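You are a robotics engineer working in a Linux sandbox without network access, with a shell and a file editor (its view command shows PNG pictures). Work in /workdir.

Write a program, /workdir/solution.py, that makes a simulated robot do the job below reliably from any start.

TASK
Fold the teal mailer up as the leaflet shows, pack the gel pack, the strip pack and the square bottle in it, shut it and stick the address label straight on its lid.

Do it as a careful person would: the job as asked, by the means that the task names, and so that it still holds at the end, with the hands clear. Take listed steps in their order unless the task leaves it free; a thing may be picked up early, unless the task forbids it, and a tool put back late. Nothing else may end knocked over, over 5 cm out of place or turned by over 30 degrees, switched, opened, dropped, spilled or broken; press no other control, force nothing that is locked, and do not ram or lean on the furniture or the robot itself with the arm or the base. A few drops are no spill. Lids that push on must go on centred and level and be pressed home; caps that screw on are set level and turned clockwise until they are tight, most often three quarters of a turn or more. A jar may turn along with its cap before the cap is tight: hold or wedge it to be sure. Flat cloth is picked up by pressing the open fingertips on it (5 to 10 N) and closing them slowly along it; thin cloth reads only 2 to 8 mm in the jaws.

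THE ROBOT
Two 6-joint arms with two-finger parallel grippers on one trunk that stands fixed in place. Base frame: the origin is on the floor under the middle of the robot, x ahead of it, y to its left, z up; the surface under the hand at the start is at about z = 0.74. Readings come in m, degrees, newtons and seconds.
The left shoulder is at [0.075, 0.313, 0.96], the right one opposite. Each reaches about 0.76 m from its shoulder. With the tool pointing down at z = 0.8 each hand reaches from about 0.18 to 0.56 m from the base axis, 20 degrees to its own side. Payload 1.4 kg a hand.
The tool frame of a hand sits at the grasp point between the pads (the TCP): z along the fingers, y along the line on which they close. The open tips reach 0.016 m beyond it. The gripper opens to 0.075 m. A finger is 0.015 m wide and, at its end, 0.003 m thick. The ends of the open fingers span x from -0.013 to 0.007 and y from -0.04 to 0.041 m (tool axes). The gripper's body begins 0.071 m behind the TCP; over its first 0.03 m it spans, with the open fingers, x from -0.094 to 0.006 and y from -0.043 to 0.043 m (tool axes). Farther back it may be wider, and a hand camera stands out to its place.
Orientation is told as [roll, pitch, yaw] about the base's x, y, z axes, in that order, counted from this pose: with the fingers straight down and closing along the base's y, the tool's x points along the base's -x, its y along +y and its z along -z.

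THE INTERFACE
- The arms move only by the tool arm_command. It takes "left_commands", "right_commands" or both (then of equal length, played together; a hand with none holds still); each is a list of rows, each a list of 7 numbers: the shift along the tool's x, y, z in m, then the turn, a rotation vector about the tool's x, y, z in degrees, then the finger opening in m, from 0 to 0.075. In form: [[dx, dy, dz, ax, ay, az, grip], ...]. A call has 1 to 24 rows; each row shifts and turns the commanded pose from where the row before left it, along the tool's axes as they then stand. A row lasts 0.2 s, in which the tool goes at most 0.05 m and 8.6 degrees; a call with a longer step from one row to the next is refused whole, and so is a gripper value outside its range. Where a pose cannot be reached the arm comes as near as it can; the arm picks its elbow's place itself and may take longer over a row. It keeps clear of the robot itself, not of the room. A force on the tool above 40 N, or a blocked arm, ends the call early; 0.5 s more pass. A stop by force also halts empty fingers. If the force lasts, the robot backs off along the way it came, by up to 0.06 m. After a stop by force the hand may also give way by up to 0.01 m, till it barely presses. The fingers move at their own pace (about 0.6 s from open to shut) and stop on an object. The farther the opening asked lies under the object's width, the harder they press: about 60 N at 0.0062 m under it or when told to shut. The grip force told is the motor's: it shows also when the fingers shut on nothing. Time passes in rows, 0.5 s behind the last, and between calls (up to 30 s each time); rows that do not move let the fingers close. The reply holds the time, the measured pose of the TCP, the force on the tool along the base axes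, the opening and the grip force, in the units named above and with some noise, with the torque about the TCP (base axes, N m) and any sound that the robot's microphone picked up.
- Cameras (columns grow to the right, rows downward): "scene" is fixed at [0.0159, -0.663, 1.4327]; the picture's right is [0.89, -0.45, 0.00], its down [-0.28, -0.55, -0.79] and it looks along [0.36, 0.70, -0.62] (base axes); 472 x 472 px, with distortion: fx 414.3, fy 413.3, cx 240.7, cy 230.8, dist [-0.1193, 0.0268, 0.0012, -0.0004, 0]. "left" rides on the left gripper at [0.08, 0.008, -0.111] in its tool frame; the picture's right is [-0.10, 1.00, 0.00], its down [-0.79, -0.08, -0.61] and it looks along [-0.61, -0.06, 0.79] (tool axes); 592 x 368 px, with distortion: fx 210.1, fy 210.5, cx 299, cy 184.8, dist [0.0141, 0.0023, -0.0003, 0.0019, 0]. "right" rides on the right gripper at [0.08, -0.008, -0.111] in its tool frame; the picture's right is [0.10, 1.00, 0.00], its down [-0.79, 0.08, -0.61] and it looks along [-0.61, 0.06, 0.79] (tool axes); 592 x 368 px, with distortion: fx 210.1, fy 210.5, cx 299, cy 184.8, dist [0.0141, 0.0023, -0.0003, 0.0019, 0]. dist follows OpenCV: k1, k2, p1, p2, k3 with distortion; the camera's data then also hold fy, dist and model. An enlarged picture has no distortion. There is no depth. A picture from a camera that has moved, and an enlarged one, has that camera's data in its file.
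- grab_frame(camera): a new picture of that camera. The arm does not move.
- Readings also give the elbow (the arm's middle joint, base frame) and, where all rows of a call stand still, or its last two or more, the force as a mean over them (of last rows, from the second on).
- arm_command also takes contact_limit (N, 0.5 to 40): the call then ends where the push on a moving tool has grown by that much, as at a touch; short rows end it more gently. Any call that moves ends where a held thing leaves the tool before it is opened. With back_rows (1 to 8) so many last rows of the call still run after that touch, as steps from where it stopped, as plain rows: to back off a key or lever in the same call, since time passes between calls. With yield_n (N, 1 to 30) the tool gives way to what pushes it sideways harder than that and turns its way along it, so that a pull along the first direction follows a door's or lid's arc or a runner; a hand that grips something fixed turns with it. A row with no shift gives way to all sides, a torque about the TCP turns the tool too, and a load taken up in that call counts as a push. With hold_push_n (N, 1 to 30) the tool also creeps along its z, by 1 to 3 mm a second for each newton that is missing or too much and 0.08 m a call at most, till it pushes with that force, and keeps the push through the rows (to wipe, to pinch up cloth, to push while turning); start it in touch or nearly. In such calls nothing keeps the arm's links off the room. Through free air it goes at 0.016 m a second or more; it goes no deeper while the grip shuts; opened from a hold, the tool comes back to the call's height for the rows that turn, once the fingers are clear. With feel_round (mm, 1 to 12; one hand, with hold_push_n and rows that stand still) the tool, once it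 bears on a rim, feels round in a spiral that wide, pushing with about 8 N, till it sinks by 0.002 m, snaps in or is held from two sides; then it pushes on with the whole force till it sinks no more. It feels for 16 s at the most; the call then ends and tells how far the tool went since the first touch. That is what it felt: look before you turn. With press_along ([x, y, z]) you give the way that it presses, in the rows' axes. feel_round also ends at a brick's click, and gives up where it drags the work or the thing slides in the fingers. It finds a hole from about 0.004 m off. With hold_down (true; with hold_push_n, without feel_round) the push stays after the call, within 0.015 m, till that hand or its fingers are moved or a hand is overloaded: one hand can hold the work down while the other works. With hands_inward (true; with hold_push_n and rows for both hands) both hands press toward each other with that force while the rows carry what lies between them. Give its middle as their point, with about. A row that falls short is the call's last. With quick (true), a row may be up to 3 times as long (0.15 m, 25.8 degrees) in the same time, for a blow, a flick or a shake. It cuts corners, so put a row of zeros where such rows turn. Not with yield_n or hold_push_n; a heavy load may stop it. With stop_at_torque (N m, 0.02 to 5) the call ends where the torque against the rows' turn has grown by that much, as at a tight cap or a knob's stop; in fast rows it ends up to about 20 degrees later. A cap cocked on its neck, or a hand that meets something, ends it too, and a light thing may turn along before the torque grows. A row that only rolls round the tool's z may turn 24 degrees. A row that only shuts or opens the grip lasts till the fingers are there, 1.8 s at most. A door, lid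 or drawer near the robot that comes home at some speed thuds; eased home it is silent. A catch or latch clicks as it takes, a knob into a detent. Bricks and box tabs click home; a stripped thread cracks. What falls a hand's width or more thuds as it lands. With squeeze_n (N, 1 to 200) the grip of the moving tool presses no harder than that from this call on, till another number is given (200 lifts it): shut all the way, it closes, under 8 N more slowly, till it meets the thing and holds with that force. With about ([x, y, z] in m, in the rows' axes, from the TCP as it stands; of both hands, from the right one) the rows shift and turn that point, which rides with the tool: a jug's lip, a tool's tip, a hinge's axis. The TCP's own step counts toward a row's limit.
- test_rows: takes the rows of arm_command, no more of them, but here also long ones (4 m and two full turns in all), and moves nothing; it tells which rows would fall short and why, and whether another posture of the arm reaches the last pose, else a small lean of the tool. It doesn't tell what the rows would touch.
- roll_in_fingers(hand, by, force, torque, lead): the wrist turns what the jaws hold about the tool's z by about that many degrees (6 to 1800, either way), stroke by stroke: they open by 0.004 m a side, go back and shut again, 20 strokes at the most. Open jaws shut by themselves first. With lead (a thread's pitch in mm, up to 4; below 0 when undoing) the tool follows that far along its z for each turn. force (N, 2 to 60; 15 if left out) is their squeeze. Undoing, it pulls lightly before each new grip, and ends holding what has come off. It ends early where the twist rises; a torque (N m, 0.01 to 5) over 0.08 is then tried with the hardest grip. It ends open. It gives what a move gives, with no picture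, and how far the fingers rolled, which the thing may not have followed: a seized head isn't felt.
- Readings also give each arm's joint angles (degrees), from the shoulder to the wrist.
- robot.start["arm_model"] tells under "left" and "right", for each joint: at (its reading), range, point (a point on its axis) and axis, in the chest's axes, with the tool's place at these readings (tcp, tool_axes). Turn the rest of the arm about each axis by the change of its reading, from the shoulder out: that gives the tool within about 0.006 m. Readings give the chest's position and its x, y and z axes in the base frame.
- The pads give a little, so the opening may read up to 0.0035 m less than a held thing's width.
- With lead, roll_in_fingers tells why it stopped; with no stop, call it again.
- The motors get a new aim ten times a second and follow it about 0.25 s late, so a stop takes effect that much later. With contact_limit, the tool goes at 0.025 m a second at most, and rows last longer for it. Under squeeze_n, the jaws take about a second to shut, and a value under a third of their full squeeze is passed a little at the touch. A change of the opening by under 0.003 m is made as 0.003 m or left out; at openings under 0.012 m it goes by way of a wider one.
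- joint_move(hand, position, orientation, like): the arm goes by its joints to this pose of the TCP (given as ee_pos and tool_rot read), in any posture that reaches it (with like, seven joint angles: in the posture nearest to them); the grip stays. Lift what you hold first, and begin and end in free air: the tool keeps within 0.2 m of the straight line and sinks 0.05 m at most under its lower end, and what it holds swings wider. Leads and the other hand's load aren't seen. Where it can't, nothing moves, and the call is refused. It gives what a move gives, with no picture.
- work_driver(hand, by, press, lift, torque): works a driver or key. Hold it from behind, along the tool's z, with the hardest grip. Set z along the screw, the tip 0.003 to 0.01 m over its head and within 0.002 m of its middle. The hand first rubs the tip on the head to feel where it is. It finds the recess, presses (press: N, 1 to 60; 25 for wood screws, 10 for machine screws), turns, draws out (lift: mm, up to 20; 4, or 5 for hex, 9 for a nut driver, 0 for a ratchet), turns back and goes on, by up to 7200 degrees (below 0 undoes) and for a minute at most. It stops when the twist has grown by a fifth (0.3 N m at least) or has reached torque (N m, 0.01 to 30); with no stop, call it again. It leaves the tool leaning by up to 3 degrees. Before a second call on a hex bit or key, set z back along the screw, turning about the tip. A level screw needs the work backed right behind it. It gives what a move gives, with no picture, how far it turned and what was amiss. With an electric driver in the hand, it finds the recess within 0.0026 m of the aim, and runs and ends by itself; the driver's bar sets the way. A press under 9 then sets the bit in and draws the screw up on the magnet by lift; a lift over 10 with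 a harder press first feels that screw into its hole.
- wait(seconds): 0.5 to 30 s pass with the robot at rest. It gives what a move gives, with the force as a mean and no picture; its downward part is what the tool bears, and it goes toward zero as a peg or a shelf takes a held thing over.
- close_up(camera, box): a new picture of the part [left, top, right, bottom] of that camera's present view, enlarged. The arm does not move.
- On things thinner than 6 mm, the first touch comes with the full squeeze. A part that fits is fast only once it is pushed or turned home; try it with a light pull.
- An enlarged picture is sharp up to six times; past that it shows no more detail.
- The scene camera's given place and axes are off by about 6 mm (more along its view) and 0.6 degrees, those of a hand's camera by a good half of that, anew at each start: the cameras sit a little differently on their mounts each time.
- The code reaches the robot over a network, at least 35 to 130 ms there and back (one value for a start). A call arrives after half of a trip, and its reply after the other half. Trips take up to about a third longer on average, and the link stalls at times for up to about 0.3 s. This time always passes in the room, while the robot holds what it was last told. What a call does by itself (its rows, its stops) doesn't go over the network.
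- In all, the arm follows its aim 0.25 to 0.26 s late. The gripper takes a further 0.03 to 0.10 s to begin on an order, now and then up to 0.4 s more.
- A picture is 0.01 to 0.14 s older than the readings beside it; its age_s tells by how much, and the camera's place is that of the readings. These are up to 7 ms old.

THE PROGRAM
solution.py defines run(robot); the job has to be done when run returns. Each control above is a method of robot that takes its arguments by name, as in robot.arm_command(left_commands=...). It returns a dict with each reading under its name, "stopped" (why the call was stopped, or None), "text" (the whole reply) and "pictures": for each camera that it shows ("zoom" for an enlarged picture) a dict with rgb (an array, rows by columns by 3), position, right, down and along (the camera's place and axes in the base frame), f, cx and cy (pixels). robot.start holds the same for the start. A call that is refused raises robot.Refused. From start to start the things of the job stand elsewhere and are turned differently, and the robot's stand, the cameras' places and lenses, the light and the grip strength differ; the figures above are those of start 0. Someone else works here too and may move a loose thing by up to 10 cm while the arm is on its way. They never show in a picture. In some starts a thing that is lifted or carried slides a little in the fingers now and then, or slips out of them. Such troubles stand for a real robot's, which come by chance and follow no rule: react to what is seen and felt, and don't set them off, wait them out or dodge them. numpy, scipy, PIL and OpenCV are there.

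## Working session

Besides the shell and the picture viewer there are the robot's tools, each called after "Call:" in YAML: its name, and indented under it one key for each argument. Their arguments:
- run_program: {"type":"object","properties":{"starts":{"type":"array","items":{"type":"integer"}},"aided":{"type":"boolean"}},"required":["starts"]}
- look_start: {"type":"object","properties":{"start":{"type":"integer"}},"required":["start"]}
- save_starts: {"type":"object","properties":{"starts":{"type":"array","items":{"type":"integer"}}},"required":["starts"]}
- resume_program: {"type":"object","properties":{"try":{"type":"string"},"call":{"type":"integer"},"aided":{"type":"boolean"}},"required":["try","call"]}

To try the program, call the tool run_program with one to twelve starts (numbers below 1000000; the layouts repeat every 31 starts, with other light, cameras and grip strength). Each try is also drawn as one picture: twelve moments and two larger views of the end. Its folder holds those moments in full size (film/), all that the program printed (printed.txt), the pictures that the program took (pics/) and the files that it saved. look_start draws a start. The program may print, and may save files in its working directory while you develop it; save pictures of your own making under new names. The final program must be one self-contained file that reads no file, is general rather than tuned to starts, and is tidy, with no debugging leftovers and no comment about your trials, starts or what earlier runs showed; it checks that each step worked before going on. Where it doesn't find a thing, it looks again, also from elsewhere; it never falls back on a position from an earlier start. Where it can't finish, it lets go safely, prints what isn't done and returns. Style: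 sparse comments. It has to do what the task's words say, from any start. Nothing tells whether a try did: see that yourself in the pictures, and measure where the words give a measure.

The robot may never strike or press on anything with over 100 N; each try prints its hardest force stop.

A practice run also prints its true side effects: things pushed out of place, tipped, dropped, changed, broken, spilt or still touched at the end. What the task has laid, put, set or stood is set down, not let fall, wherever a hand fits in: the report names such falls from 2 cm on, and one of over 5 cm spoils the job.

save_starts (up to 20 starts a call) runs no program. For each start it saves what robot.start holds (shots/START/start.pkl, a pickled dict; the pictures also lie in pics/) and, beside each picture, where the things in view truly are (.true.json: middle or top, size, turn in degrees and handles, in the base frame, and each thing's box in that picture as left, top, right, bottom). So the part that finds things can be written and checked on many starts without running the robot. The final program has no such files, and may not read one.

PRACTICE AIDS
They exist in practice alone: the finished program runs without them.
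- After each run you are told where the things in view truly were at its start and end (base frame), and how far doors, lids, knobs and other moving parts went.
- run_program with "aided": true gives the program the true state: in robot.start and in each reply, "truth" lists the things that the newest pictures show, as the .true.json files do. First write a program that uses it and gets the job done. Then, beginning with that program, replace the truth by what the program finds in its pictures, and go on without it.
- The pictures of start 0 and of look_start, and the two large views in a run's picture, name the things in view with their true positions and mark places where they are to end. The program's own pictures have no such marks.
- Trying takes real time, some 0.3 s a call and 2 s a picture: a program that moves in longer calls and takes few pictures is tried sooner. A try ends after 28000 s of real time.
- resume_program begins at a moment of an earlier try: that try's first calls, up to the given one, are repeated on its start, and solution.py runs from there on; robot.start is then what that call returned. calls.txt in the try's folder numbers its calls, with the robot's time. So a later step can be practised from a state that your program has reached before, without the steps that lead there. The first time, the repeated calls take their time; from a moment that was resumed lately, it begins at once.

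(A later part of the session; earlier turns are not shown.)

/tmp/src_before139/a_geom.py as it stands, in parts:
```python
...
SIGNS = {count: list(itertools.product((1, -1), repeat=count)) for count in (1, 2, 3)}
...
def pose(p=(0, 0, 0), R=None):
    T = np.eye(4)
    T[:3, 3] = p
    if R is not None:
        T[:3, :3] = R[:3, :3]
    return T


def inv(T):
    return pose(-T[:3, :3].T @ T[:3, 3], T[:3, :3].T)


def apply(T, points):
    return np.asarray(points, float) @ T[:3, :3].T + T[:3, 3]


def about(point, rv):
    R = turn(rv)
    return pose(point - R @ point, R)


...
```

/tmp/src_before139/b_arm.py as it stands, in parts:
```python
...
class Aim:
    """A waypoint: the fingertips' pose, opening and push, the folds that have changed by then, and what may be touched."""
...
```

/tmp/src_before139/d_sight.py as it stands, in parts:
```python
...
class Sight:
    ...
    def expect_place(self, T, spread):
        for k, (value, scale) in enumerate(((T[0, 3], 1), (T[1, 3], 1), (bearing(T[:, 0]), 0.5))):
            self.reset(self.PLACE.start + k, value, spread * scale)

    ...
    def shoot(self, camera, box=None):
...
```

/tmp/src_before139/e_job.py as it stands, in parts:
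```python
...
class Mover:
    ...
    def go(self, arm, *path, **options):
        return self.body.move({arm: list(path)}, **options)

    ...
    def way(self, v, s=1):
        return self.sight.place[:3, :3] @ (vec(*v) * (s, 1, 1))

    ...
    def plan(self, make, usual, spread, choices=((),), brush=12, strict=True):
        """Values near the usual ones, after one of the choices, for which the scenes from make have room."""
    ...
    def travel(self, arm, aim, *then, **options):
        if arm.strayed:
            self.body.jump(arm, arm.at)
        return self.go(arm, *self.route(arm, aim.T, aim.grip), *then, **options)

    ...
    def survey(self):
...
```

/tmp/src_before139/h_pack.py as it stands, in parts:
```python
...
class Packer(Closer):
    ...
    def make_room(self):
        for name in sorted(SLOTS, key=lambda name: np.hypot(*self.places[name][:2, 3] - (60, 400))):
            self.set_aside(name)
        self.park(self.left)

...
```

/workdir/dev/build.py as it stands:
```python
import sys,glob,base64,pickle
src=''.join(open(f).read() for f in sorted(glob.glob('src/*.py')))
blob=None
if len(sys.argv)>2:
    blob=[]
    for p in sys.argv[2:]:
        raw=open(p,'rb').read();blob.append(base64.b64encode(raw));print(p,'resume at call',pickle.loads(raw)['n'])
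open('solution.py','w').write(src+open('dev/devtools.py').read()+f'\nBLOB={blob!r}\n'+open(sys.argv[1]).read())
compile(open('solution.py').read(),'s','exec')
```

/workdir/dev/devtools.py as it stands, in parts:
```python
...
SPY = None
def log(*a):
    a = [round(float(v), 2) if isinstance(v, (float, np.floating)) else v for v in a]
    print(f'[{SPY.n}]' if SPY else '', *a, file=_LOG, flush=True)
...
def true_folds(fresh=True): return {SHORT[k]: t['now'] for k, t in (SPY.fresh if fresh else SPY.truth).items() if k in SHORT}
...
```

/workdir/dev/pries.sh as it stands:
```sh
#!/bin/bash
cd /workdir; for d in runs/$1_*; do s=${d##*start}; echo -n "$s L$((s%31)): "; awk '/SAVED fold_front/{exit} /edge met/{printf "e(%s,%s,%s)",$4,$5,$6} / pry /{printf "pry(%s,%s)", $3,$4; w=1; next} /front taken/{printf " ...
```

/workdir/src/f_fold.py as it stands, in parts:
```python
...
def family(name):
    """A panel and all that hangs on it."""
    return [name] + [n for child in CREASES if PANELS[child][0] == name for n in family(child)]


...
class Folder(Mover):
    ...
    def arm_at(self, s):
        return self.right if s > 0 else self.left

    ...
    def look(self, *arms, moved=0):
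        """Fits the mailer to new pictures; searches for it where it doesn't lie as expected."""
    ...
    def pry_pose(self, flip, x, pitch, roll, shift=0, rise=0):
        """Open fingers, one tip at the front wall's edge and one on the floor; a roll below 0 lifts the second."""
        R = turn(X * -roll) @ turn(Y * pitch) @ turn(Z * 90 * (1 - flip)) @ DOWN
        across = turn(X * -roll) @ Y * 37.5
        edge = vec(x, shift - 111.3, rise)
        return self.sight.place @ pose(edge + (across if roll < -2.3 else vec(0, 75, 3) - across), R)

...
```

```bash
cd /workdir; python3 dev/final.py; dev/pries.sh 142; grep -hE "stalled|level|!" runs/142_*/log.txt | cut -c1-100
```

```text
2681 lines; longest 130 ; over 130: 0
1021 L29: e(0,0,8.26)pry(8,48.8)0 | e(0,0,-0.14)pry(14,30.0)0 | e(0,0,7.51)pry(8,37.6)0 | e(0,0,7.88)pry(8,47.2)0 | e(0,0,-5.92)pry(20.67,66.2)9 | e(0,0,-2.57)pry(20.65,67.0)15 | e(0,0,4.89)pry(20.6,68.2)20 | take(54.27,2.6)42 | take(65,2.4)44 | take(65,2.0)84 | 
124 L0: e(0,0,8.25)pry(28.0,70.6)14 | e(0,0,-7.51)pry(28.0,55.3)16 | e(0,0,-1.36)pry(28.0,61.9)24 | take(58.65,2.6)42 | take(65,2.4)85 | 
136 L12: 
139 L15: e(0,0,8.62)pry(28.0,68.5)15 | e(0,0,3.92)pry(28.0,61.9)24 | take(58.73,2.5)41 | take(65,2.1)84 | 
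153 L29: e(0,0,8.33)pry(8,48.5)0 | e(0,0,7.47)pry(8,41.0)0 | e(0,0,2.43)pry(8,45.8)0 | e(0,0,2.86)pry(21.68,69.9)10 | e(0,0,-1.33)pry(21.13,67.8)16 | e(0,0,4.76)pry(21.1,67.6)21 | take(55.39,2.7)40 | take(65,2.5)43 | take(65,2.5)85 | 
[72] stalled -8.81 -6.3
[74] level 1.35 8.26 0.62
[88] stalled -12.43 -2.98
[90] level 0.68 -0.14 -0.84
[105] stalled -13.32 -2.86
[107] level 1.12 7.51 0.53
[121] stalled -12.13 -2.53
[123] level 0.29 7.88 0.87
[137] stalled -12.16 -1.74
[139] level 0.52 -2.07 0.06
[139] stalled -2.07 0.06
[141] level -0.28 -5.92 -0.93
[157] stalled -11.04 -1.54
[159] level -0.31 -2.95 -0.45
[159] stalled -2.95 -0.45
[161] level 1.17 -2.57 -0.07
[177] stalled -12.85 -2.08
[179] level 0.3 4.89 2.8
[86] stalled -7.23 -5.1
[88] level 0.23 -7.16 -2.41
[88] stalled -7.16 -2.41
[90] level -0.07 -7.51 -2.44
[73] stalled -9.18 -6.05
[75] level -2.0 -8.79 -4.04
[75] stalled -8.79 -4.04
[77] level 1.01 8.62 1.36
[93] stalled -12.11 -2.76
[95] level -1.06 3.92 0.94
[74] stalled -8.52 -6.64
[76] level 1.59 8.33 1.0
[90] stalled -13.65 -2.85
[92] level -0.1 7.47 0.05
[106] stalled -13.36 -3.03
[108] level -0.26 2.43 -0.43
[122] stalled -10.4 -1.48
[124] level -1.14 2.86 0.06
[140] stalled -13.78 -2.36
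[142] level -1.18 -1.33 -0.77
[158] stalled -13.48 -2.0
[160] level 0.21 4.76 0.7
```

```bash
cd /workdir; grep -n "HALF" src/c_model.py src/a_geom.py | head -3; sed -n '/plan prying/,/front taken/p' runs/142_start153/log.txt | sed -E 's/ +/ /g; s/\[ /[/g' | cut -c1-140; echo; sed -E 's/ +/ /g; s/\[ /[/g' runs/142_start136/log.txt | tail -32 | cut -c1-200
```

```text
src/c_model.py:4:HALF = 1.5
src/c_model.py:31:    return {name: (parent, vec(*at, HALF), vec(*out, 0), np.array([(*p, HALF) for p in outline]))
src/c_model.py:66:                found += [(0, vec(s * 88.8, t * y, HALF), s * X), (0, vec(s * 93.6, t * y, HALF), -s * X)]
[69] plan prying [1. 1. 1. 46. 8. 25.] [6. 29. 136. 50. 50. 50.] 0.0 
[73] look 0.95 [0. 0.] err [-10.2 5.4 -0. ] 1.6 
[74] stalled -8.52 -6.64
[76] level 1.59 8.33 1.0
[76] edge met 0 0 8.33
[82] pry 8 48.5
[86] look 0.93 [0. 0.] err [-10.7 5.5 -0. ] 1.0 
[86] plan prying [1. 1. 1. 46. 11. 24.] [6. 28. 150. 50. 50. 50.] 0.0 
[89] look 0.95 [0. 0.] err [-10.6 5.5 -0. ] 1.0 
[90] stalled -13.65 -2.85
[92] level -0.1 7.47 0.05
[92] edge met 0 0 7.47
[98] pry 8 41.0
[102] look 0.93 [0. 0.] err [-10.9 5.3 -0. ] 1.0 
[102] plan prying [1. 1. 1. 46. 14. 22.] [6. 26. 163. 50. 50. 50.] 0.0 
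[105] look 0.93 [0. 0.] err [-10.8 5.3 -0. ] 1.0 
[106] stalled -13.36 -3.03
[108] level -0.26 2.43 -0.43
[108] edge met 0 0 2.43
[114] pry 8 45.8
[118] look 0.92 [0. 0.] err [-10.3 4.8 -0. ] 1.5 
[118] plan prying [1. 1. 1. 45. 17. 22.] [6. 23. 171. 50. 50. 50.] 0.0 
[121] look 0.9 [0. 0.] err [-10.3 4.8 -0. ] 1.5 
[122] stalled -10.4 -1.48
[124] level -1.14 2.86 0.06
[124] edge met 0 0 2.86
[132] pry 21.68 69.9
[136] look 0.92 [0. 0.] err [-10.4 5.8 -0. ] 0.9 front=10(+0)
[136] plan prying [1. 1. 1. 44. 18. 21.] [6. 22. 175. 50. 50. 50.] 0.0 
[139] look 0.91 [0. 0.] err [-10.4 5.7 -0. ] 0.9 front=10(+0)
[140] stalled -13.78 -2.36
[142] level -1.18 -1.33 -0.77
[142] edge met 0 0 -1.33
[150] pry 21.13 67.8
[154] look 0.92 [0. 0.] err [-10.7 5. -0. ] 0.9 front=16(-1)
[154] plan prying [1. 1. 1. 44. 18. 21.] [6. 21. 175. 50. 50. 50.] 0.0 
[157] look 0.91 [0. 0.] err [-10.7 5. -0. ] 0.9 front=16(-0)
[158] stalled -13.48 -2.0
[160] level 0.21 4.76 0.7
[160] edge met 0 0 4.76
[168] pry 21.1 67.6
[172] look 0.92 [0. 0.] err [-10.5 6. -0. ] 1.2 front=21(-1)
[172] plan bringing [1. 1. -1. 40. 7. 442. 66. -25.] [6. 26. 108. 50. 50. 50.] 0.68 
[175] front taken 55.39 37.34 2.7

[57] plan moving [0. 180. -22.] [-307. 29. 159. 50. 50. 50.] 12189.75 0l.reach[-16. 85. 14. 94. 22. -91.]=-307 1l.reach[-14. 89. 14. 76. 22. -94.]=-252 2l.reach[-14. 86. 14. 79. 22. -94.]=-253 3l.reac
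[57] plan pulling [1. 90. 62. 10.] [-68. 2. 436. 19. -6. 50.] 257.9 1l.reach[-3. 97. 14. 7. -3. 88.]=-54 2l.reach[-3. 99. 14. 5. -3. 88.]=-68 2l.table=2 2l.finger:gel pack=-6 3l.table=2
[57] Traceback (most recent call last):
 File "solution.py", line 2232, in set_aside
 k, *stance = self.plan(moving, (10,), (32,), sorted(choices), 4)
 ~~~~~~~~~^^^^^^^^^^^^^^^^^^^^^^^^^^^^^^^^^^^^^^^^^^
 File "solution.py", line 1116, in plan
 raise NoRoom('the hands have no room')
<run_path>.NoRoom: the hands have no room

During handling of the above exception, another exception occurred:

Traceback (most recent call last):
 File "solution.py", line 2831, in run
 experiment(restore(BLOB) if BLOB else Job(SPY))
 ~~~~~~~~~~^^^^^^^^^^^^^^^^^^^^^^^^^^^^^^^^^^^^^
 File "solution.py", line 2906, in experiment
 job.survey(); job.make_room(); job.fold_front()
 ~~~~~~~~~~~~~^^
 File "solution.py", line 2249, in make_room
 self.set_aside(name)
 ~~~~~~~~~~~~~~^^^^^^
 File "solution.py", line 2234, in set_aside
 self.pull_near(name)
 ~~~~~~~~~~~~~~^^^^^^
 File "solution.py", line 2203, in pull_near
 stance = self.plan(pulling, (40, 42, 32), (50, 20, 22), SIGNS[1])
 File "solution.py", line 1116, in plan
 raise NoRoom('the hands have no room')
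<run_path>.NoRoom: the hands have no room

[57] real 105.16 cpu 29.95
```

```bash
cd /workdir; cat src/h_pack.py
```

```text
# ---------------------------------------------------------------- the things to pack

# Where each lies in the mailer, how the hand leans as it sets it down, and how far before that place it comes down.
SLOTS = {GEL: (flat(-21, -5, 0, 3), -4, 0), STRIPS: (flat(-24, -5, 0, 20), -4, 0), BOTTLE: (flat(50, 12, 90, 3), 43, 10)}
# A kind of pixel, and the least share of its top that a packed thing shows it on; the front wall hides much of the bottle.
PACKED = {GEL: ('blue', 0.2), STRIPS: ('not card or blue', 0.6), BOTTLE: ('not card', 0.05)}
CLEAR_FROM = 335
# With the elbow's angle under this, the hand swings on for a while after a move.
STRETCHED = 55


def grasp(name, place, flip, lean):
    """The fingertips across a thing that lies at this place."""
    height = SIZES[name][2]
    tip = max(6, height - 13)
    return place @ hand((cos(flip) * (height - tip) / 2 * np.tan(np.radians(lean)), 0, tip), flip, lean)


class Packer(Closer):
    carried = None

    def pick_aims(self, name, place, *stance):
        T, wide = grasp(name, place, *stance), min(75, SIZES[name][1] + 30)
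        return [Aim(in_reach(self.left, backed(T, 75)), wide), Aim(T, wide, touch=(name,)),
                Aim(shifted(T, Z * 38), SIZES[name][1], touch=(name,))]

    def holds(self, name):
        return -3.5 < self.left.width - SIZES[name][1] < 3

    def glance(self, arm):
        if inverse(arm.side, arm.read)[0][2] < STRETCHED:
            self.body.note(self.robot.wait(seconds=2))
        shot = self.sight.shoot(arm.name)
        self.finder.sort_pixels(shot)
        return shot

    def spot(self, name):
        """Looks again from where the left hand is; tells whether the thing still lies where it was."""
        arm, old = self.left, self.places[name]
        if not self.find(name, [self.glance(arm)], old):
            self.seek(name)
            return False
        change = inv(old) @ self.places[name]
        if abs(bearing(change[:, 0])) > 90:
            self.note_thing(name, self.places[name] @ flat(0, 0, 180, 0))
        return np.linalg.norm(change[:2, 3]) < 20 and abs(wrap(bearing(change[:, 0]), 180)) < 15

    def pick(self, name, flip, lean):
        arm = self.left
        views = [backed(grasp(name, self.places[name], flip, less), 75) for less in np.linspace(min(lean, 5), lean, 8)]
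        view = next((T for T in views if arm.room(T) > 6), in_reach(arm, views[-1]))
        self.travel(arm, Aim(view, min(75, SIZES[name][1] + 30)), rest=1)
        if not self.spot(name):
            return False
        above, there, lifted = self.pick_aims(name, self.places[name], flip, lean)
        if min(arm.room(there.T), arm.room(lifted.T)) < 3:
            return False
        self.go(arm, above, Aim(backed(there.T, 35), there.grip))
        self.go(arm, there, speed=90, rest=1)
        self.go(arm, Aim(there.T, 0), rest=8, squeeze_n=10)
        if arm.width > SIZES[name][1] + 1:
            self.go(arm, Aim(there.T, 0), rest=5)
        log('picked', name, arm.width, state(self, arm))
        self.in_hand = inv(arm.at) @ self.places[name]
        if self.holds(name):
            self.go(arm, Aim(lifted.T, 0), speed=80)
        if not self.holds(name):
            self.go(arm, Aim(arm.goal, there.grip), above, squeeze_n=200)
            return False
        del self.things[name]
        self.carried = name, flip, lean
        return True

    def lower(self, name, T, *way):
        """Lowers the held thing till it rests; tells whether it has got down to its place."""
        arm = self.left
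        self.go(arm, *(way or [shifted(T, Z * 10)]), speed=70, rest=1)
        if not self.holds(name):
            return False
        self.go(arm, Aim(T, 0, -Z * 1.5), speed=25, rest=1)
        log('down', name, state(self, arm))
        return arm.at[2, 3] < T[2, 3] + 9

    def release(self, name, place, T, play):
        arm = self.left
        self.go(arm, Aim(T, SIZES[name][1] + play), rest=3, squeeze_n=200)
        self.carried = None
        self.go(arm, backed(T, 30), in_reach(arm, backed(T, 85)), speed=90)
        self.note_thing(name, place)

    def put_back(self, name, *stance):
        """Returns the thing to where it was taken; False if it has left the fingers."""
        arm, (above, there, lifted) = self.left, self.pick_aims(name, self.places[name], *stance)
        if not self.holds(name):
            self.carried = None
            self.go(arm, Aim(arm.goal, above.grip), squeeze_n=200)
            return False
        self.travel(arm, Aim(lifted.T, 0))
        rests = self.lower(name, there.T)
        self.release(name, self.places[name], there.T, 25)
        return rests

    def handy(self, name, place):
        """Whether a thing that lies here can be taken as it must be held for packing."""
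        def free(aim):
            return self.left.room(aim.T) > 5 and Posture(1, aim.T, aim.grip).trunk_gap() > 12

        return (np.hypot(*place[:2, 3] - (60, 300)) < 510
                and any(all(map(free, self.pick_aims(name, place, flip, SLOTS[name][1]))) for flip in (0, 180)))

    def free_spots(self, name, clear_from):
        """Places beside the work, the nearest first."""
        others = cKDTree(np.vstack([points for other, points in self.things.items() if other != name])[:, :2])
        spots, start = [], self.places[name]
        xs, ys = np.arange(max(self.edge + 45, 290), 540, 15), np.arange(clear_from + 35, 560, 15)
        for x, y, yaw in block(xs, ys, range(0, 360, 30)):
            spot = flat(x, y, yaw)
            corners = apply(spot, corners_of(name))
            if corners[:, 1].min() > clear_from + 15 and corners[:, 0].min() > self.edge + 15 and np.hypot(x - 60, y - 300) < 490:
                gap = others.query(solid(spot, SIZES[name], 25)[:, :2])[0].min()
                cost = np.linalg.norm((spot - start)[:2, 3]) / 5 + abs(wrap(yaw - bearing(start[:, 0]))) / 4
                spots += [(cost + 10 * max(0, 45 - gap) - min(y, 505) / 4, x, y, yaw)] * int(gap > 14)
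        spots = (flat(*spot[1:]) for spot in sorted(spots))
        return list(itertools.islice((spot for spot in spots if self.handy(name, spot)), 31))

    def pull_near(self, name):
        """Hooks the shut fingertips behind a thing that lies too far out to be grasped, and draws it nearer."""
        arm = self.left

        def pulling(side, yaw, lean, beyond):
            place = self.places[name]
            out = unit((place[:3, 3] - (60, 300, 0)) * (1, 1, 0))
            across = place[:3, 1] * np.sign(place[:3, 1] @ out)
            T = hand(place[:3, 3] + across * (SIZES[name][1] / 2 + beyond) + Z * 7, bearing(out) + side * yaw, lean, bearing(out))
            drawn = shifted(T, -unit(across + out) * (beyond + 60))
            over = shifted(T, Z * (SIZES[name][2] + 8) - out * 10)
            return [{arm: aim} for aim in (Aim(in_reach(arm, backed(over, 50)), 0), Aim(over, 0), Aim(T, 0),
                                           Aim(drawn, 0, touch=(name,)), Aim(shifted(drawn, Z * 55 + out * 5), 0, touch=(name,)))]

        stance = self.plan(pulling, (40, 42, 32), (50, 20, 22), SIGNS[1])
        self.travel(arm, pulling(*stance)[0][arm], rest=1)
        if self.spot(name):
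            self.go(arm, *[scene[arm] for scene in pulling(*stance)[1:]], speed=70, rest=1)
            self.go(arm, in_reach(arm, backed(arm.goal, 50)), rest=1)
            self.note_thing(name, shifted(self.places[name], unit((vec(60, 300, TABLE) - self.places[name][:3, 3])) * 55))
            self.spot(name)

    def set_aside(self, name, clear_from=CLEAR_FROM):
        """Moves a thing that lies in the way of the folding, or too far out for packing, to a place beside the work."""
        arm = self.left
        for _ in range(9):
            if self.things[name][:, 1].min() > clear_from and self.handy(name, self.places[name]):
                return
            for limit in range(CLEAR_FROM, 250, -25):
                spots = self.free_spots(name, limit)
                if spots:
                    break
            else:
                break
            clear_from, start = min(clear_from, limit), self.places[name]
            farther = shifted(start, 15 * unit(start[:3, 3] - (60, 300, TABLE)))
            log('spots', name, limit, len(spots))

            def moving(k, flip, lean):
                return [{arm: aim} for place in (farther, start, spots[k]) for aim in self.pick_aims(name, place, flip, lean)]

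            try:
                choices = itertools.product({min(k, len(spots) - 1) for k in (0, 3, 10, 30)}, (0, 180))
                k, *stance = self.plan(moving, (10,), (32,), sorted(choices), 4)
            except NoRoom:
                self.pull_near(name)
                continue
            if self.pick(name, *stance):
                _, there, lifted = self.pick_aims(name, spots[k], *stance)
                self.go(arm, *joint_line(arm, arm.goal, lifted.T), speed=120)
                if self.lower(name, there.T):
                    self.release(name, spots[k], there.T, 25)
                    continue
                self.go(arm, lifted.T)
                if not self.put_back(name, *stance):
                    self.spot(name)
        raise Failure(f'the {name} cannot be moved aside')

    def make_room(self):
        for name in sorted(SLOTS, key=lambda name: np.hypot(*self.places[name][:2, 3] - (60, 400))):
            self.set_aside(name)
        self.park(self.left)

    def slot_aims(self, name, lean, slid=0, **changes):
        place, (slot, _, ahead) = changes.get('place', self.sight.place), SLOTS[name]
        T, width = grasp(name, place @ slot @ pose(-X * slid), 0, lean), SIZES[name][1]
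        over, changes = shifted(T, Z * 70 - place[:3, 1] * ahead), {**changes, 'back': 89, 'lid': 0}
        return [Aim(over, width, folds=changes), Aim(T, width, folds=changes, touch=[*SLOTS, *NAMES])]

    def way_in(self, name, lean):
        """Round the left wing and in over the wall, with less lean, which keeps the camera off the trunk."""
        T, y = self.slot_aims(name, 0.7 * lean)[0].T, SLOTS[name][0][1, 3] - 22
        return [pose(apply(self.sight.place, (*point, T[2, 3] - TABLE + abs(lean) / 3)), T)
                for point in ((-265, 50), (-190, y), (-35, y))]

    def slid_in_hand(self, name, flip):
        """How far the held thing lies off its place between the fingers, along its length."""
        expected = self.left.at @ self.in_hand
        shot = self.glance(self.left)
        keep_shots(self, 'over', [shot])
        seen = self.finder.refine(name, [shot], expected, (0, 4), 'not card or blue' if name == STRIPS else 'not card')
        log('in hand', (inv(expected) @ seen)[:3, 3], rotvec(inv(expected) @ seen))
        return (inv(expected) @ seen)[0, 3] * cos(flip)

    def shows_inside(self, name):
        """Whether a thing that has left the fingers shows in the mailer, at its place or elsewhere."""
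        shot, (kind, share) = self.glance(self.left), PACKED[name]
        keep_shots(self, 'inside', [shot])
        top = apply(self.sight.place @ SLOTS[name][0], shape_of(name)[0])
        log('shows', name, self.finder.cover([shot], [shot.kinds[kind] * (1 - shot.masked)], top) / max(1, self.finder.cover([shot], [1 - shot.masked], top)), in_box())
        if self.finder.cover([shot], [(shot.kinds[kind] - share) * (1 - shot.masked)], top) > 0:
            return True
        inside = (abs(apply(inv(self.sight.place), GRID)[..., :2]) < (70, 35)).all(2)
        return self.finder.search(name, [shot], inside, {})[0] > 0.45

    def lies_outside(self, name):
        with suppress(Failure):
            self.seek(name)
        return (abs((inv(self.sight.place) @ self.places[name])[:2, 3]) > (95, 55)).any()

    def pack(self, name):
        arm, (slot, usual, _) = self.left, SLOTS[name]

        def packing(flip, lean):
            between = Aim(hand((380, 300, 900), 0), 0)
            aims = self.pick_aims(name, self.places[name], flip, lean) + [between] + self.slot_aims(name, lean)
            return [{arm: aim} for aim in aims]

        for _ in range(5):
            self.set_aside(name, -np.inf)
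            flip, lean = self.plan(packing, (usual,), (6,), ((0,), (180,)))
            if not self.pick(name, flip, lean):
                continue
            self.look(self.right, moved=6)
            over, way = self.slot_aims(name, lean)[0].T, self.way_in(name, lean)
            self.go(arm, *joint_line(arm, arm.goal, in_reach(arm, shifted(arm.goal, Z * 35))), speed=120)
            self.travel(arm, Aim(way[0], 0), *way[1:], over, speed=120, rest=1)
            self.look(self.right, moved=8)
            slid = self.slid_in_hand(name, flip) if self.holds(name) else np.inf
            done = abs(slid) < 20
            if done:
                over, T = (aim.T for aim in self.slot_aims(name, lean, slid - np.clip(slid, -2, 2)))
                done = self.lower(name, T, over, shifted(over, -Z * 62), shifted(T, Z * 4))
                if not done:
                    self.go(arm, over)
            if done:
                self.release(name, self.sight.place @ slot, T, 6.5)
            inside = not self.holds(name) and self.shows_inside(name)
            self.go(arm, *[shifted(T, Z * 15) for T in way[::-1]])
            if inside or done and not self.lies_outside(name):
                return self.note_thing(name, self.sight.place @ slot)
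            if not done and not self.put_back(name, flip, lean):
                self.spot(name)
        raise Failure(f'the {name} cannot be packed')

    def fill(self):
        def filling(*there):
            away = Aim(self.rest_pose(self.right), 0)
            scenes = [{self.left: self.slot_aims(name, lean, place=flat(*there))[1], self.right: away}
                      for name, (_, lean, _) in SLOTS.items()]
            return scenes + [{self.right: self.holding(flat(*there))}]

        self.set_tray(flat(*self.plan(filling, (max(self.edge + 50, 385), 10, -50), (30, 60, 15))))
        save(self, 'tray')
        for name in SLOTS:
            self.pack(name)
        self.park(self.left)
        for name in SLOTS:
            del self.things[name]
```

```bash
cd /workdir; sed -E 's/ +/ /g; s/\[ /[/g' runs/142_start136/log.txt | grep -E "^\[" | cut -c1-170 | head -40; cat runs/142_start136/calls.txt | tail -12
```

```text
[10] fit [81.7 97.2 82.4]
[30] edge 354.0 79
[30] find gel pack 0.84 at [744. 222. 0.] off [-2. 10.] 2.0
[30] find strip pack 0.86 at [541.1 187.4 0. ] off [0.1 10.4] -1.0
[30] find square bottle 0.91 at [543.2 334.9 0. ] off [1.2 5.9] -4.0
[30] find address label 0.83 at [479.7 -423. 75. ] off [5.7 3. ] 0.4
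[30] spots square bottle 335 31
[30] plan moving [0. 180. 10.] [27. 60. 235. 50. 34. 50.] 0.0 
[33] find square bottle 0.91 at [539.7 339. 0. ] off [-2.3 10. ] -1.0
[36] picked square bottle 29.6 l at [-437.8 -151.6 16. ] goal [-436.3 -152. 17. ] F [-0.1 0. -0.1] w 29.6
[40] down square bottle l at [-567.4 -259.6 15.7] goal [-569.6 -257.3 17. ] F [-0.1 0.2 -2.8] w 29.6
[42] spots strip pack 335 31
[42] plan moving [0. 180. 10.] [14. 49. 306. 50. 32. 50.] 0.0 
[45] find strip pack 0.99 at [540. 180.6 0. ] off [-1. 3.6] -1.0
[48] picked strip pack 35.2 l at [-296.1 -82.4 3.8] goal [-294.3 -82.6 6. ] F [-0. 0.1 0.8] w 35.2
[52] down strip pack l at [-487.1 -187.5 2.9] goal [-488.6 -184.6 6. ] F [0.1 0.2 -2.4] w 35.0
[54] spots gel pack 335 31
[54] plan moving [0. 0. 31.] [-174. 42. 163. 50. 43. 50.] 3242.14 1l.reach[-11. 87. 14. 79. 31. 89.]=-170 2l.reach[-11. 84. 14. 82. 31. 89.]=-174 4l.reach[-11. 87. 14. 79
[54] plan pulling [-1. 73. 55. 19.] [5. 14. 348. 16. -1. 50.] 1.48 2l.finger:gel pack=-1
[57] find gel pack 0.71 at [838. 220. 0.] off [-5. 10.] -1.0
[57] spots gel pack 335 31
[57] plan moving [0. 180. -22.] [-307. 29. 159. 50. 50. 50.] 12189.75 0l.reach[-16. 85. 14. 94. 22. -91.]=-307 1l.reach[-14. 89. 14. 76. 22. -94.]=-252 2l.reach[-14. 86. 
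[57] plan pulling [1. 90. 62. 10.] [-68. 2. 436. 19. -6. 50.] 257.9 1l.reach[-3. 97. 14. 7. -3. 88.]=-54 2l.reach[-3. 99. 14. 5. -3. 88.]=-68 2l.table=2 2l.finger:gel pac
[57] Traceback (most recent call last):
[57] real 105.16 cpu 29.95
46 73.5 s arm_command
47 74.7 s arm_command
48 77.0 s arm_command
49 78.2 s arm_command
50 81.9 s arm_command
51 83.1 s arm_command
52 84.2 s arm_command
53 85.6 s arm_command
54 87.4 s arm_command
55 103.0 s arm_command
56 105.0 s arm_command
57 105.0 s grab_frame
```

```bash
cd /workdir; cat > exp/e73.py <<'EOF'
def probe(self, drive=6, ahead=1.5, press=25, squeeze=11, to=6):
    def prying(side, flip, half, x, pitch, roll):
        return [{self.arm_at(side): Aim(self.pry_pose(flip, half * x, pitch, *where), 75, -Z * press, touch=family('front'))}
                for where, press in (((-8, -10, 35), 0), ((0,), 20), ((roll,), 20))]
    if not hasattr(self, 'pp'): self.pp = self.plan(prying, (45, 0, 28), (22, 22, 8), SIGNS[3])
    side, flip, half, x, pitch, most = self.pp
    arm = self.arm_at(side)
    def at(*where):
        return self.pry_pose(flip, half * x, pitch, *where)
    def pressing(roll, grip, share=1.0):
        T = about(apply(level, Y * flip * 37.5), self.way(-X) * (roll + 2.3)) @ level
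        return Aim(T, grip, self.way((0, drive, -press)), twist=np.cross(T[:3, 1] * flip * 39, -Z * press * share))
    def gone(along):
        return (arm.at - at(-8))[:3, 3] @ along
    out = []
    def say(tag, truth=False):
        B = inv(self.sight.place)
        e = apply(B @ arm.at, -Y * flip * arm.width / 2) - (0, -111.3, 0); i = apply(B @ arm.at, Y * flip * arm.width / 2) - (0, -111.3, 0)
        s = f'{tag} e({e[1]:.1f},{e[2]:.1f}) i({i[1]:.0f},{i[2]:.1f})'
        if truth:
            self.sight.shoot(arm.name)
            m = SPY.truth['teal mailer']
            s += f" f={true_folds().get('front', -1):.0f} m={(np.array(m['centre']) - c0) @ self.way(Y) * 1000:.0f}"
        out.append(s)
    self.travel(arm, Aim(at(-8, -10, 35), 75), rest=1)
    self.look(arm, moved=6)
    c0 = np.array(SPY.truth['teal mailer']['centre'])
    self.go(arm, at(-8, -12, 8), at(-8, -12, 1), speed=30, rest=2)
    rise = 2 - gone(Z)
    self.go(arm, at(-8, -12, rise), at(-8, to, rise), speed=30, rest=1)
    say('slid', True)
    shift = gone(self.way(Y))
    self.go(arm, Aim(at(-2.3, shift), 75, self.way((0, ahead, -16))), speed=30, rest=2)
    say('flat', True)
    level = arm.at
    self.go(arm, pressing(-2.3, 75, share=0.9), rest=1)
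    say('load')
    self.go(arm, pressing(-2.3, 0, share=0.9), rest=3, squeeze_n=squeeze)
    say('shut')
    reached = 0
    for roll in (3, 8):
        r = self.go(arm, pressing(roll, 0), spin=20, again=0)
        say(f'r{roll}', roll == 8)
        if r['stopped'] or arm.width < 50: break
        reached = roll
    self.go(arm, Aim(pressing(reached, 0).T, 75, -Z * 12), rest=3, squeeze_n=200)
    self.go(arm, pressing(reached, 0).T, at(0, -5, 45))
    self.sight.expect_place(self.sight.place @ pose(Y * max(0, shift)), 1)
    return ' | '.join(out)

def experiment(job):
    job.survey(); job.make_room()
    V = [{}, dict(drive=3), dict(ahead=0), dict(drive=3, ahead=0)]
    for rep in range(2):
        for v in V:
            try:
                log('PROBE', v, probe(job, **v))
            except Failure as e:
                log('PROBE', v, 'fail', e)
EOF
python3 dev/build.py exp/e73.py
```

```text
(no output)
```

Call:
run_program:
  starts: [153,1021]
  aided: true

```text
start 153: the program ran to its end; ended at 263 s after 186 calls; force stops 0; side effects: none; picture: runs/143_start153/film.png
truly, at the start (base frame, m): teal mailer middle [0.464, -0.009, 0.741], turned -81.0 degrees; gel pack middle [0.536, 0.409, 0.748], turned 38.0 degrees; teal mailer inside top [0.468, -0.008, 0.743], turned -81.0 degrees; strip pack middle [0.643, 0.301, 0.748], turned -40.0 degrees; square bottle middle [0.437, 0.296, 0.755], turned 99.0 degrees; address label middle [0.565, -0.284, 0.815], turned -126.0 degrees; teal mailer right inner wall middle [0.496, -0.198, 0.741], turned to 0.0 degrees (shut 90.0, open 0.0); teal mailer right front ear middle [0.403, -0.14, 0.741], turned to -0.0 degrees (shut 90.0, open 0.0); label feeder middle [0.595, -0.306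, 0.777], turned -126.0 degrees; teal mailer right wall top middle [0.491, -0.167, 0.741], turned to 0.0 degrees (shut 90.0, open 0.0); teal mailer right outer wall middle [0.485, -0.135, 0.741], turned to -0.0 degrees (shut 90.0, open 0.0); manifold lid middle [0.443, 0.774, 0.765], turned -90.0 degrees
truly, at the end (base frame, m): teal mailer middle [0.491, -0.007, 0.741], turned -76.0 degrees; gel pack middle [0.511, 0.402, 0.748], turned 29.0 degrees; teal mailer inside top [0.495, -0.006, 0.743], turned -76.0 degrees; strip pack middle [0.414, 0.388, 0.748], turned 119.0 degrees; square bottle middle [0.447, 0.486, 0.755], turned 89.0 degrees; address label middle [0.565, -0.284, 0.815], turned -126.0 degrees; teal mailer front wall middle [0.411, -0.027, 0.742], turned to 0.0 degrees (shut 90.0, open 0.0); teal mailer right front ear middle [0.442, -0.142, 0.742], turned to 0.0 degrees (shut 90.0, open 0.0); teal mailer right outer wall middle [0.523, -0.13, 0.742], turned to 0.0 degrees (shut 90.0, open 0.0); teal mailer right wall top middle [0.531, -0.161, 0.742], turned to 0.0 degrees (shut 90.0, open 0.0); teal mailer left front ear middle [0.383, 0.088, 0.742], turned to 0.0 degrees (shut 90.0, open 0.0); teal mailer right inner wall middle [0.539, -0.192, 0.742], turned to -0.0 degrees (shut 90.0, open 0.0); teal mailer back wall middle [0.572, 0.014, 0.742], turned to 0.0 degrees (shut 90.0, open 0.0); teal mailer right back ear middle [0.6, -0.101, 0.742], turned to 0.0 degrees (shut 90.0, open 0.0); teal mailer left outer wall middle [0.46, 0.117, 0.742], turned to 0.1 degrees (shut 90.0, open 0.0); teal mailer left wall top middle [0.452, 0.148, 0.742], turned to -0.0 degrees (shut 90.0, open 0.0)
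truly, parts that move: teal mailer right inner wall turns from 90 (shut) to 0 (open) degrees: 0 at the start, 0 to 0 on the way, -0 at the end; teal mailer right front ear turns from 90 (shut) to 0 (open) degrees: -0 at the start, -0 to -0 on the way, 0 at the end; teal mailer right wall top turns from 90 (shut) to 0 (open) degrees: 0 at the start, 0 to 0 on the way, 0 at the end; teal mailer right outer wall turns from 90 (shut) to 0 (open) degrees: -0 at the start, -0 to -0 on the way, 0 at the end; teal mailer left inner wall turns from 90 (shut) to 0 (open) degrees: 0 at the start, 0 to 0 on the way, 0 at the end; teal mailer left wall top turns from 90 (shut) to 0 (open) degrees: 0 at the start, 0 to 0 on the way, -0 at the end; teal mailer left front ear turns from 90 (shut) to 0 (open) degrees: -0 at the start, -0 to -0 on the way, 0 at the end; teal mailer left outer wall turns from 90 (shut) to 0 (open) degrees: -0 at the start, -0 to 0.1 on the way, 0.1 at the end

start 1021: the program ran to its end; ended at 267 s after 186 calls; force stops 0; side effects: none; picture: runs/143_start1021/film.png
truly, at the start (base frame, m): teal mailer middle [0.464, -0.009, 0.741], turned -81.0 degrees; gel pack middle [0.536, 0.409, 0.748], turned 38.0 degrees; teal mailer inside top [0.468, -0.008, 0.743], turned -81.0 degrees; strip pack middle [0.643, 0.301, 0.748], turned -40.0 degrees; square bottle middle [0.437, 0.296, 0.755], turned 99.0 degrees; address label middle [0.565, -0.284, 0.815], turned -126.0 degrees; teal mailer right inner wall middle [0.496, -0.198, 0.741], turned to 0.0 degrees (shut 90.0, open 0.0); teal mailer right front ear middle [0.403, -0.14, 0.741], turned to -0.0 degrees (shut 90.0, open 0.0); label feeder middle [0.595, -0.306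, 0.777], turned -126.0 degrees; teal mailer right wall top middle [0.491, -0.167, 0.741], turned to 0.0 degrees (shut 90.0, open 0.0); teal mailer right outer wall middle [0.485, -0.135, 0.741], turned to -0.0 degrees (shut 90.0, open 0.0); manifold lid middle [0.443, 0.774, 0.765], turned -90.0 degrees
truly, at the end (base frame, m): teal mailer middle [0.502, -0.004, 0.741], turned -74.0 degrees; gel pack middle [0.53, 0.412, 0.748], turned 58.0 degrees; teal mailer inside top [0.506, -0.002, 0.743], turned -74.0 degrees; strip pack middle [0.42, 0.355, 0.748], turned -1.0 degrees; square bottle middle [0.443, 0.486, 0.755], turned 88.0 degrees; address label middle [0.565, -0.284, 0.815], turned -126.0 degrees; teal mailer front wall middle [0.423, -0.026, 0.742], turned to 0.1 degrees (shut 90.0, open 0.0); teal mailer right front ear middle [0.455, -0.14, 0.742], turned to 0.0 degrees (shut 90.0, open 0.0); teal mailer right outer wall middle [0.536, -0.126, 0.742], turned to 0.0 degrees (shut 90.0, open 0.0); teal mailer right wall top middle [0.545, -0.158, 0.742], turned to 0.0 degrees (shut 90.0, open 0.0); teal mailer right inner wall middle [0.554, -0.188, 0.742], turned to -0.0 degrees (shut 90.0, open 0.0); teal mailer back wall middle [0.583, 0.019, 0.742], turned to 0.0 degrees (shut 90.0, open 0.0); teal mailer right back ear middle [0.613, -0.096, 0.742], turned to 0.0 degrees (shut 90.0, open 0.0); teal mailer left outer wall middle [0.468, 0.119, 0.742], turned to 0.0 degrees (shut 90.0, open 0.0); teal mailer left wall top middle [0.46, 0.151, 0.742], turned to 0.0 degrees (shut 90.0, open 0.0); teal mailer left back ear middle [0.549, 0.133, 0.742], turned to 0.0 degrees (shut 90.0, open 0.0)
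truly, parts that move: teal mailer right inner wall turns from 90 (shut) to 0 (open) degrees: 0 at the start, 0 to 0 on the way, -0 at the end; teal mailer right front ear turns from 90 (shut) to 0 (open) degrees: -0 at the start, -0 to -0 on the way, 0 at the end; teal mailer right wall top turns from 90 (shut) to 0 (open) degrees: 0 at the start, 0 to 0 on the way, 0 at the end; teal mailer right outer wall turns from 90 (shut) to 0 (open) degrees: -0 at the start, -0 to -0 on the way, 0 at the end; teal mailer left inner wall turns from 90 (shut) to 0 (open) degrees: 0 at the start, 0 to 0 on the way, 0 at the end; teal mailer left wall top turns from 90 (shut) to 0 (open) degrees: 0 at the start, 0 to 0 on the way, 0 at the end; teal mailer left front ear turns from 90 (shut) to 0 (open) degrees: -0 at the start, -0 to -0 on the way, 0 at the end; teal mailer left outer wall turns from 90 (shut) to 0 (open) degrees: -0 at the start, -0 to 0.1 on the way, 0 at the end
```

```bash
cd /workdir; python3 dev/final.py; grep -h PROBE runs/143_*/log.txt | sed -E 's/^\[[0-9]+\] PROBE //' | cut -c1-300
```

```text
2681 lines; longest 130 ; over 130: 0
{} slid e(4.9,1.3) i(79,10.9) f=-0 m=6 | flat e(3.9,-1.7) i(79,0.4) f=0 m=6 | load e(4.0,-2.5) i(79,-0.7) | shut e(4.4,-2.4) i(78,-0.6) | r3 e(5.0,4.0) i(79,-0.3) | r8 e(6.5,10.5) i(79,-0.1) f=13 m=5
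{'drive': 3} slid e(4.4,1.0) i(79,10.8) f=0 m=4 | flat e(3.1,-1.6) i(78,0.6) f=0 m=4 | load e(0.6,-2.9) i(75,-2.0) | shut e(-0.3,-3.2) i(74,-2.3) | r3 e(3.1,4.1) i(77,-0.8) | r8 e(4.8,10.8) i(77,-0.1) f=13 m=4
{'ahead': 0} slid e(3.8,0.8) i(78,10.7) f=-0 m=5 | flat e(2.2,-1.5) i(77,0.6) f=0 m=5 | load e(3.1,-2.3) i(77,-0.6) | shut e(3.5,-2.2) i(75,-0.2) | r3 e(4.4,4.2) i(75,-0.5) | r8 e(5.8,10.4) i(75,-0.1) f=13 m=5
{'drive': 3, 'ahead': 0} slid e(4.4,2.3) i(79,12.2) f=0 m=5 | flat e(1.2,-1.6) i(76,0.5) f=0 m=5 | load e(-0.8,-2.7) i(73,-1.6) | shut e(-0.6,-3.1) i(70,-2.0) | r3 e(3.1,4.3) i(74,-0.2) | r8 e(4.8,10.4) i(74,-0.1) f=12 m=4
{} slid e(6.2,3.6) i(80,13.5) f=-0 m=-0 | flat e(5.4,1.2) i(80,3.4) f=-0 m=-0 | load e(5.6,0.3) i(80,0.7) | shut e(8.1,0.6) i(68,0.5) | r3 e(30.0,2.1) i(66,0.1)
{'drive': 3} slid e(5.6,1.8) i(80,11.9) f=0 m=5 | flat e(4.4,-1.5) i(79,0.9) f=0 m=5 | load e(1.4,-2.8) i(76,-1.6) | shut e(2.3,-2.6) i(76,-1.3) | r3 e(4.3,4.2) i(78,-0.4) | r8 e(5.8,10.4) i(78,-0.3) f=13 m=5
{'ahead': 0} slid e(4.8,0.9) i(79,11.0) f=-0 m=4 | flat e(3.3,-1.4) i(78,0.9) f=0 m=4 | load e(3.8,-2.2) i(79,-0.2) | shut e(4.0,-2.4) i(76,-0.5) | r3 e(4.8,4.4) i(77,-0.3) | r8 e(6.1,10.0) i(77,-0.2) f=12 m=4
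{'drive': 3, 'ahead': 0} slid e(4.3,2.3) i(78,12.1) f=0 m=4 | flat e(1.8,-1.5) i(76,0.7) f=0 m=4 | load e(-1.6,-3.2) i(73,-2.2) | shut e(0.7,-2.6) i(73,-1.2) | r3 e(2.7,3.9) i(74,-0.5) | r8 e(4.2,10.5) i(75,-0.2) f=13 m=4
{} slid e(3.7,1.3) i(78,11.3) f=-0 m=4 | flat e(3.0,-1.8) i(78,0.5) f=0 m=4 | load e(3.4,-2.6) i(78,-0.8) | shut e(3.6,-2.5) i(78,-0.7) | r3 e(4.2,4.3) i(78,-0.5) | r8 e(5.6,10.2) i(78,-0.2) f=13 m=4
{'drive': 3} slid e(3.7,2.2) i(78,12.4) f=0 m=4 | flat e(2.2,-1.6) i(77,0.8) f=0 m=4 | load e(-1.9,-3.4) i(73,-2.5) | shut e(-1.1,-3.2) i(70,-2.2) | r3 e(1.9,3.9) i(73,-0.7) | r8 e(4.4,10.3) i(74,-0.5) f=13 m=4
{'ahead': 0} slid e(3.8,3.2) i(78,13.5) f=0 m=0 | flat e(2.3,0.6) i(77,2.6) f=-0 m=-0 | load e(3.3,-0.1) i(78,0.8) | shut e(4.8,-0.1) i(68,-0.1) | r3 e(22.8,1.9) i(67,-0.4)
{'drive': 3, 'ahead': 0} slid e(3.7,1.0) i(78,11.0) f=-0 m=3 | flat e(1.0,-1.6) i(76,0.4) f=0 m=3 | load e(-1.6,-3.2) i(73,-2.1) | shut e(0.5,-2.7) i(74,-1.4) | r3 e(2.2,4.0) i(75,-0.6) | r8 e(4.0,10.5) i(76,-0.4) f=13 m=3
{} slid e(3.7,1.7) i(78,11.7) f=0 m=4 | flat e(2.0,-1.7) i(77,0.6) f=0 m=4 | load e(1.9,-2.5) i(77,-0.6) | shut e(2.8,-2.3) i(76,-0.5) | r3 e(3.7,4.1) i(77,-0.4) | r8 e(4.9,10.2) i(77,-0.3) f=13 m=4
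{'drive': 3} slid e(3.8,1.3) i(78,11.2) f=-0 m=3 | flat e(2.1,-1.8) i(77,0.7) f=0 m=3 | load e(-1.8,-3.5) i(73,-2.4) | shut e(-0.5,-3.2) i(73,-2.1) | r3 e(2.0,4.0) i(75,-0.8) | r8 e(3.9,9.9) i(76,-0.5) f=12 m=3
{'ahead': 0} slid e(4.4,4.0) i(79,14.2) f=0 m=0 | flat e(2.2,0.8) i(77,3.0) f=-0 m=0 | load e(2.9,-0.1) i(78,0.9) | shut e(5.1,-0.1) i(63,-0.1) | r3 e(18.4,2.6) i(62,-0.3)
{'drive': 3, 'ahead': 0} slid e(3.0,2.3) i(77,12.2) f=0 m=3 | flat e(-0.5,-1.6) i(74,0.5) f=0 m=3 | load e(-4.2,-3.7) i(71,-2.6) | shut e(-0.8,-3.0) i(71,-1.7) | r3 e(0.9,3.5) i(72,-0.8) | r8 e(2.5,9.8) i(73,-0.5) f=12 m=2
```

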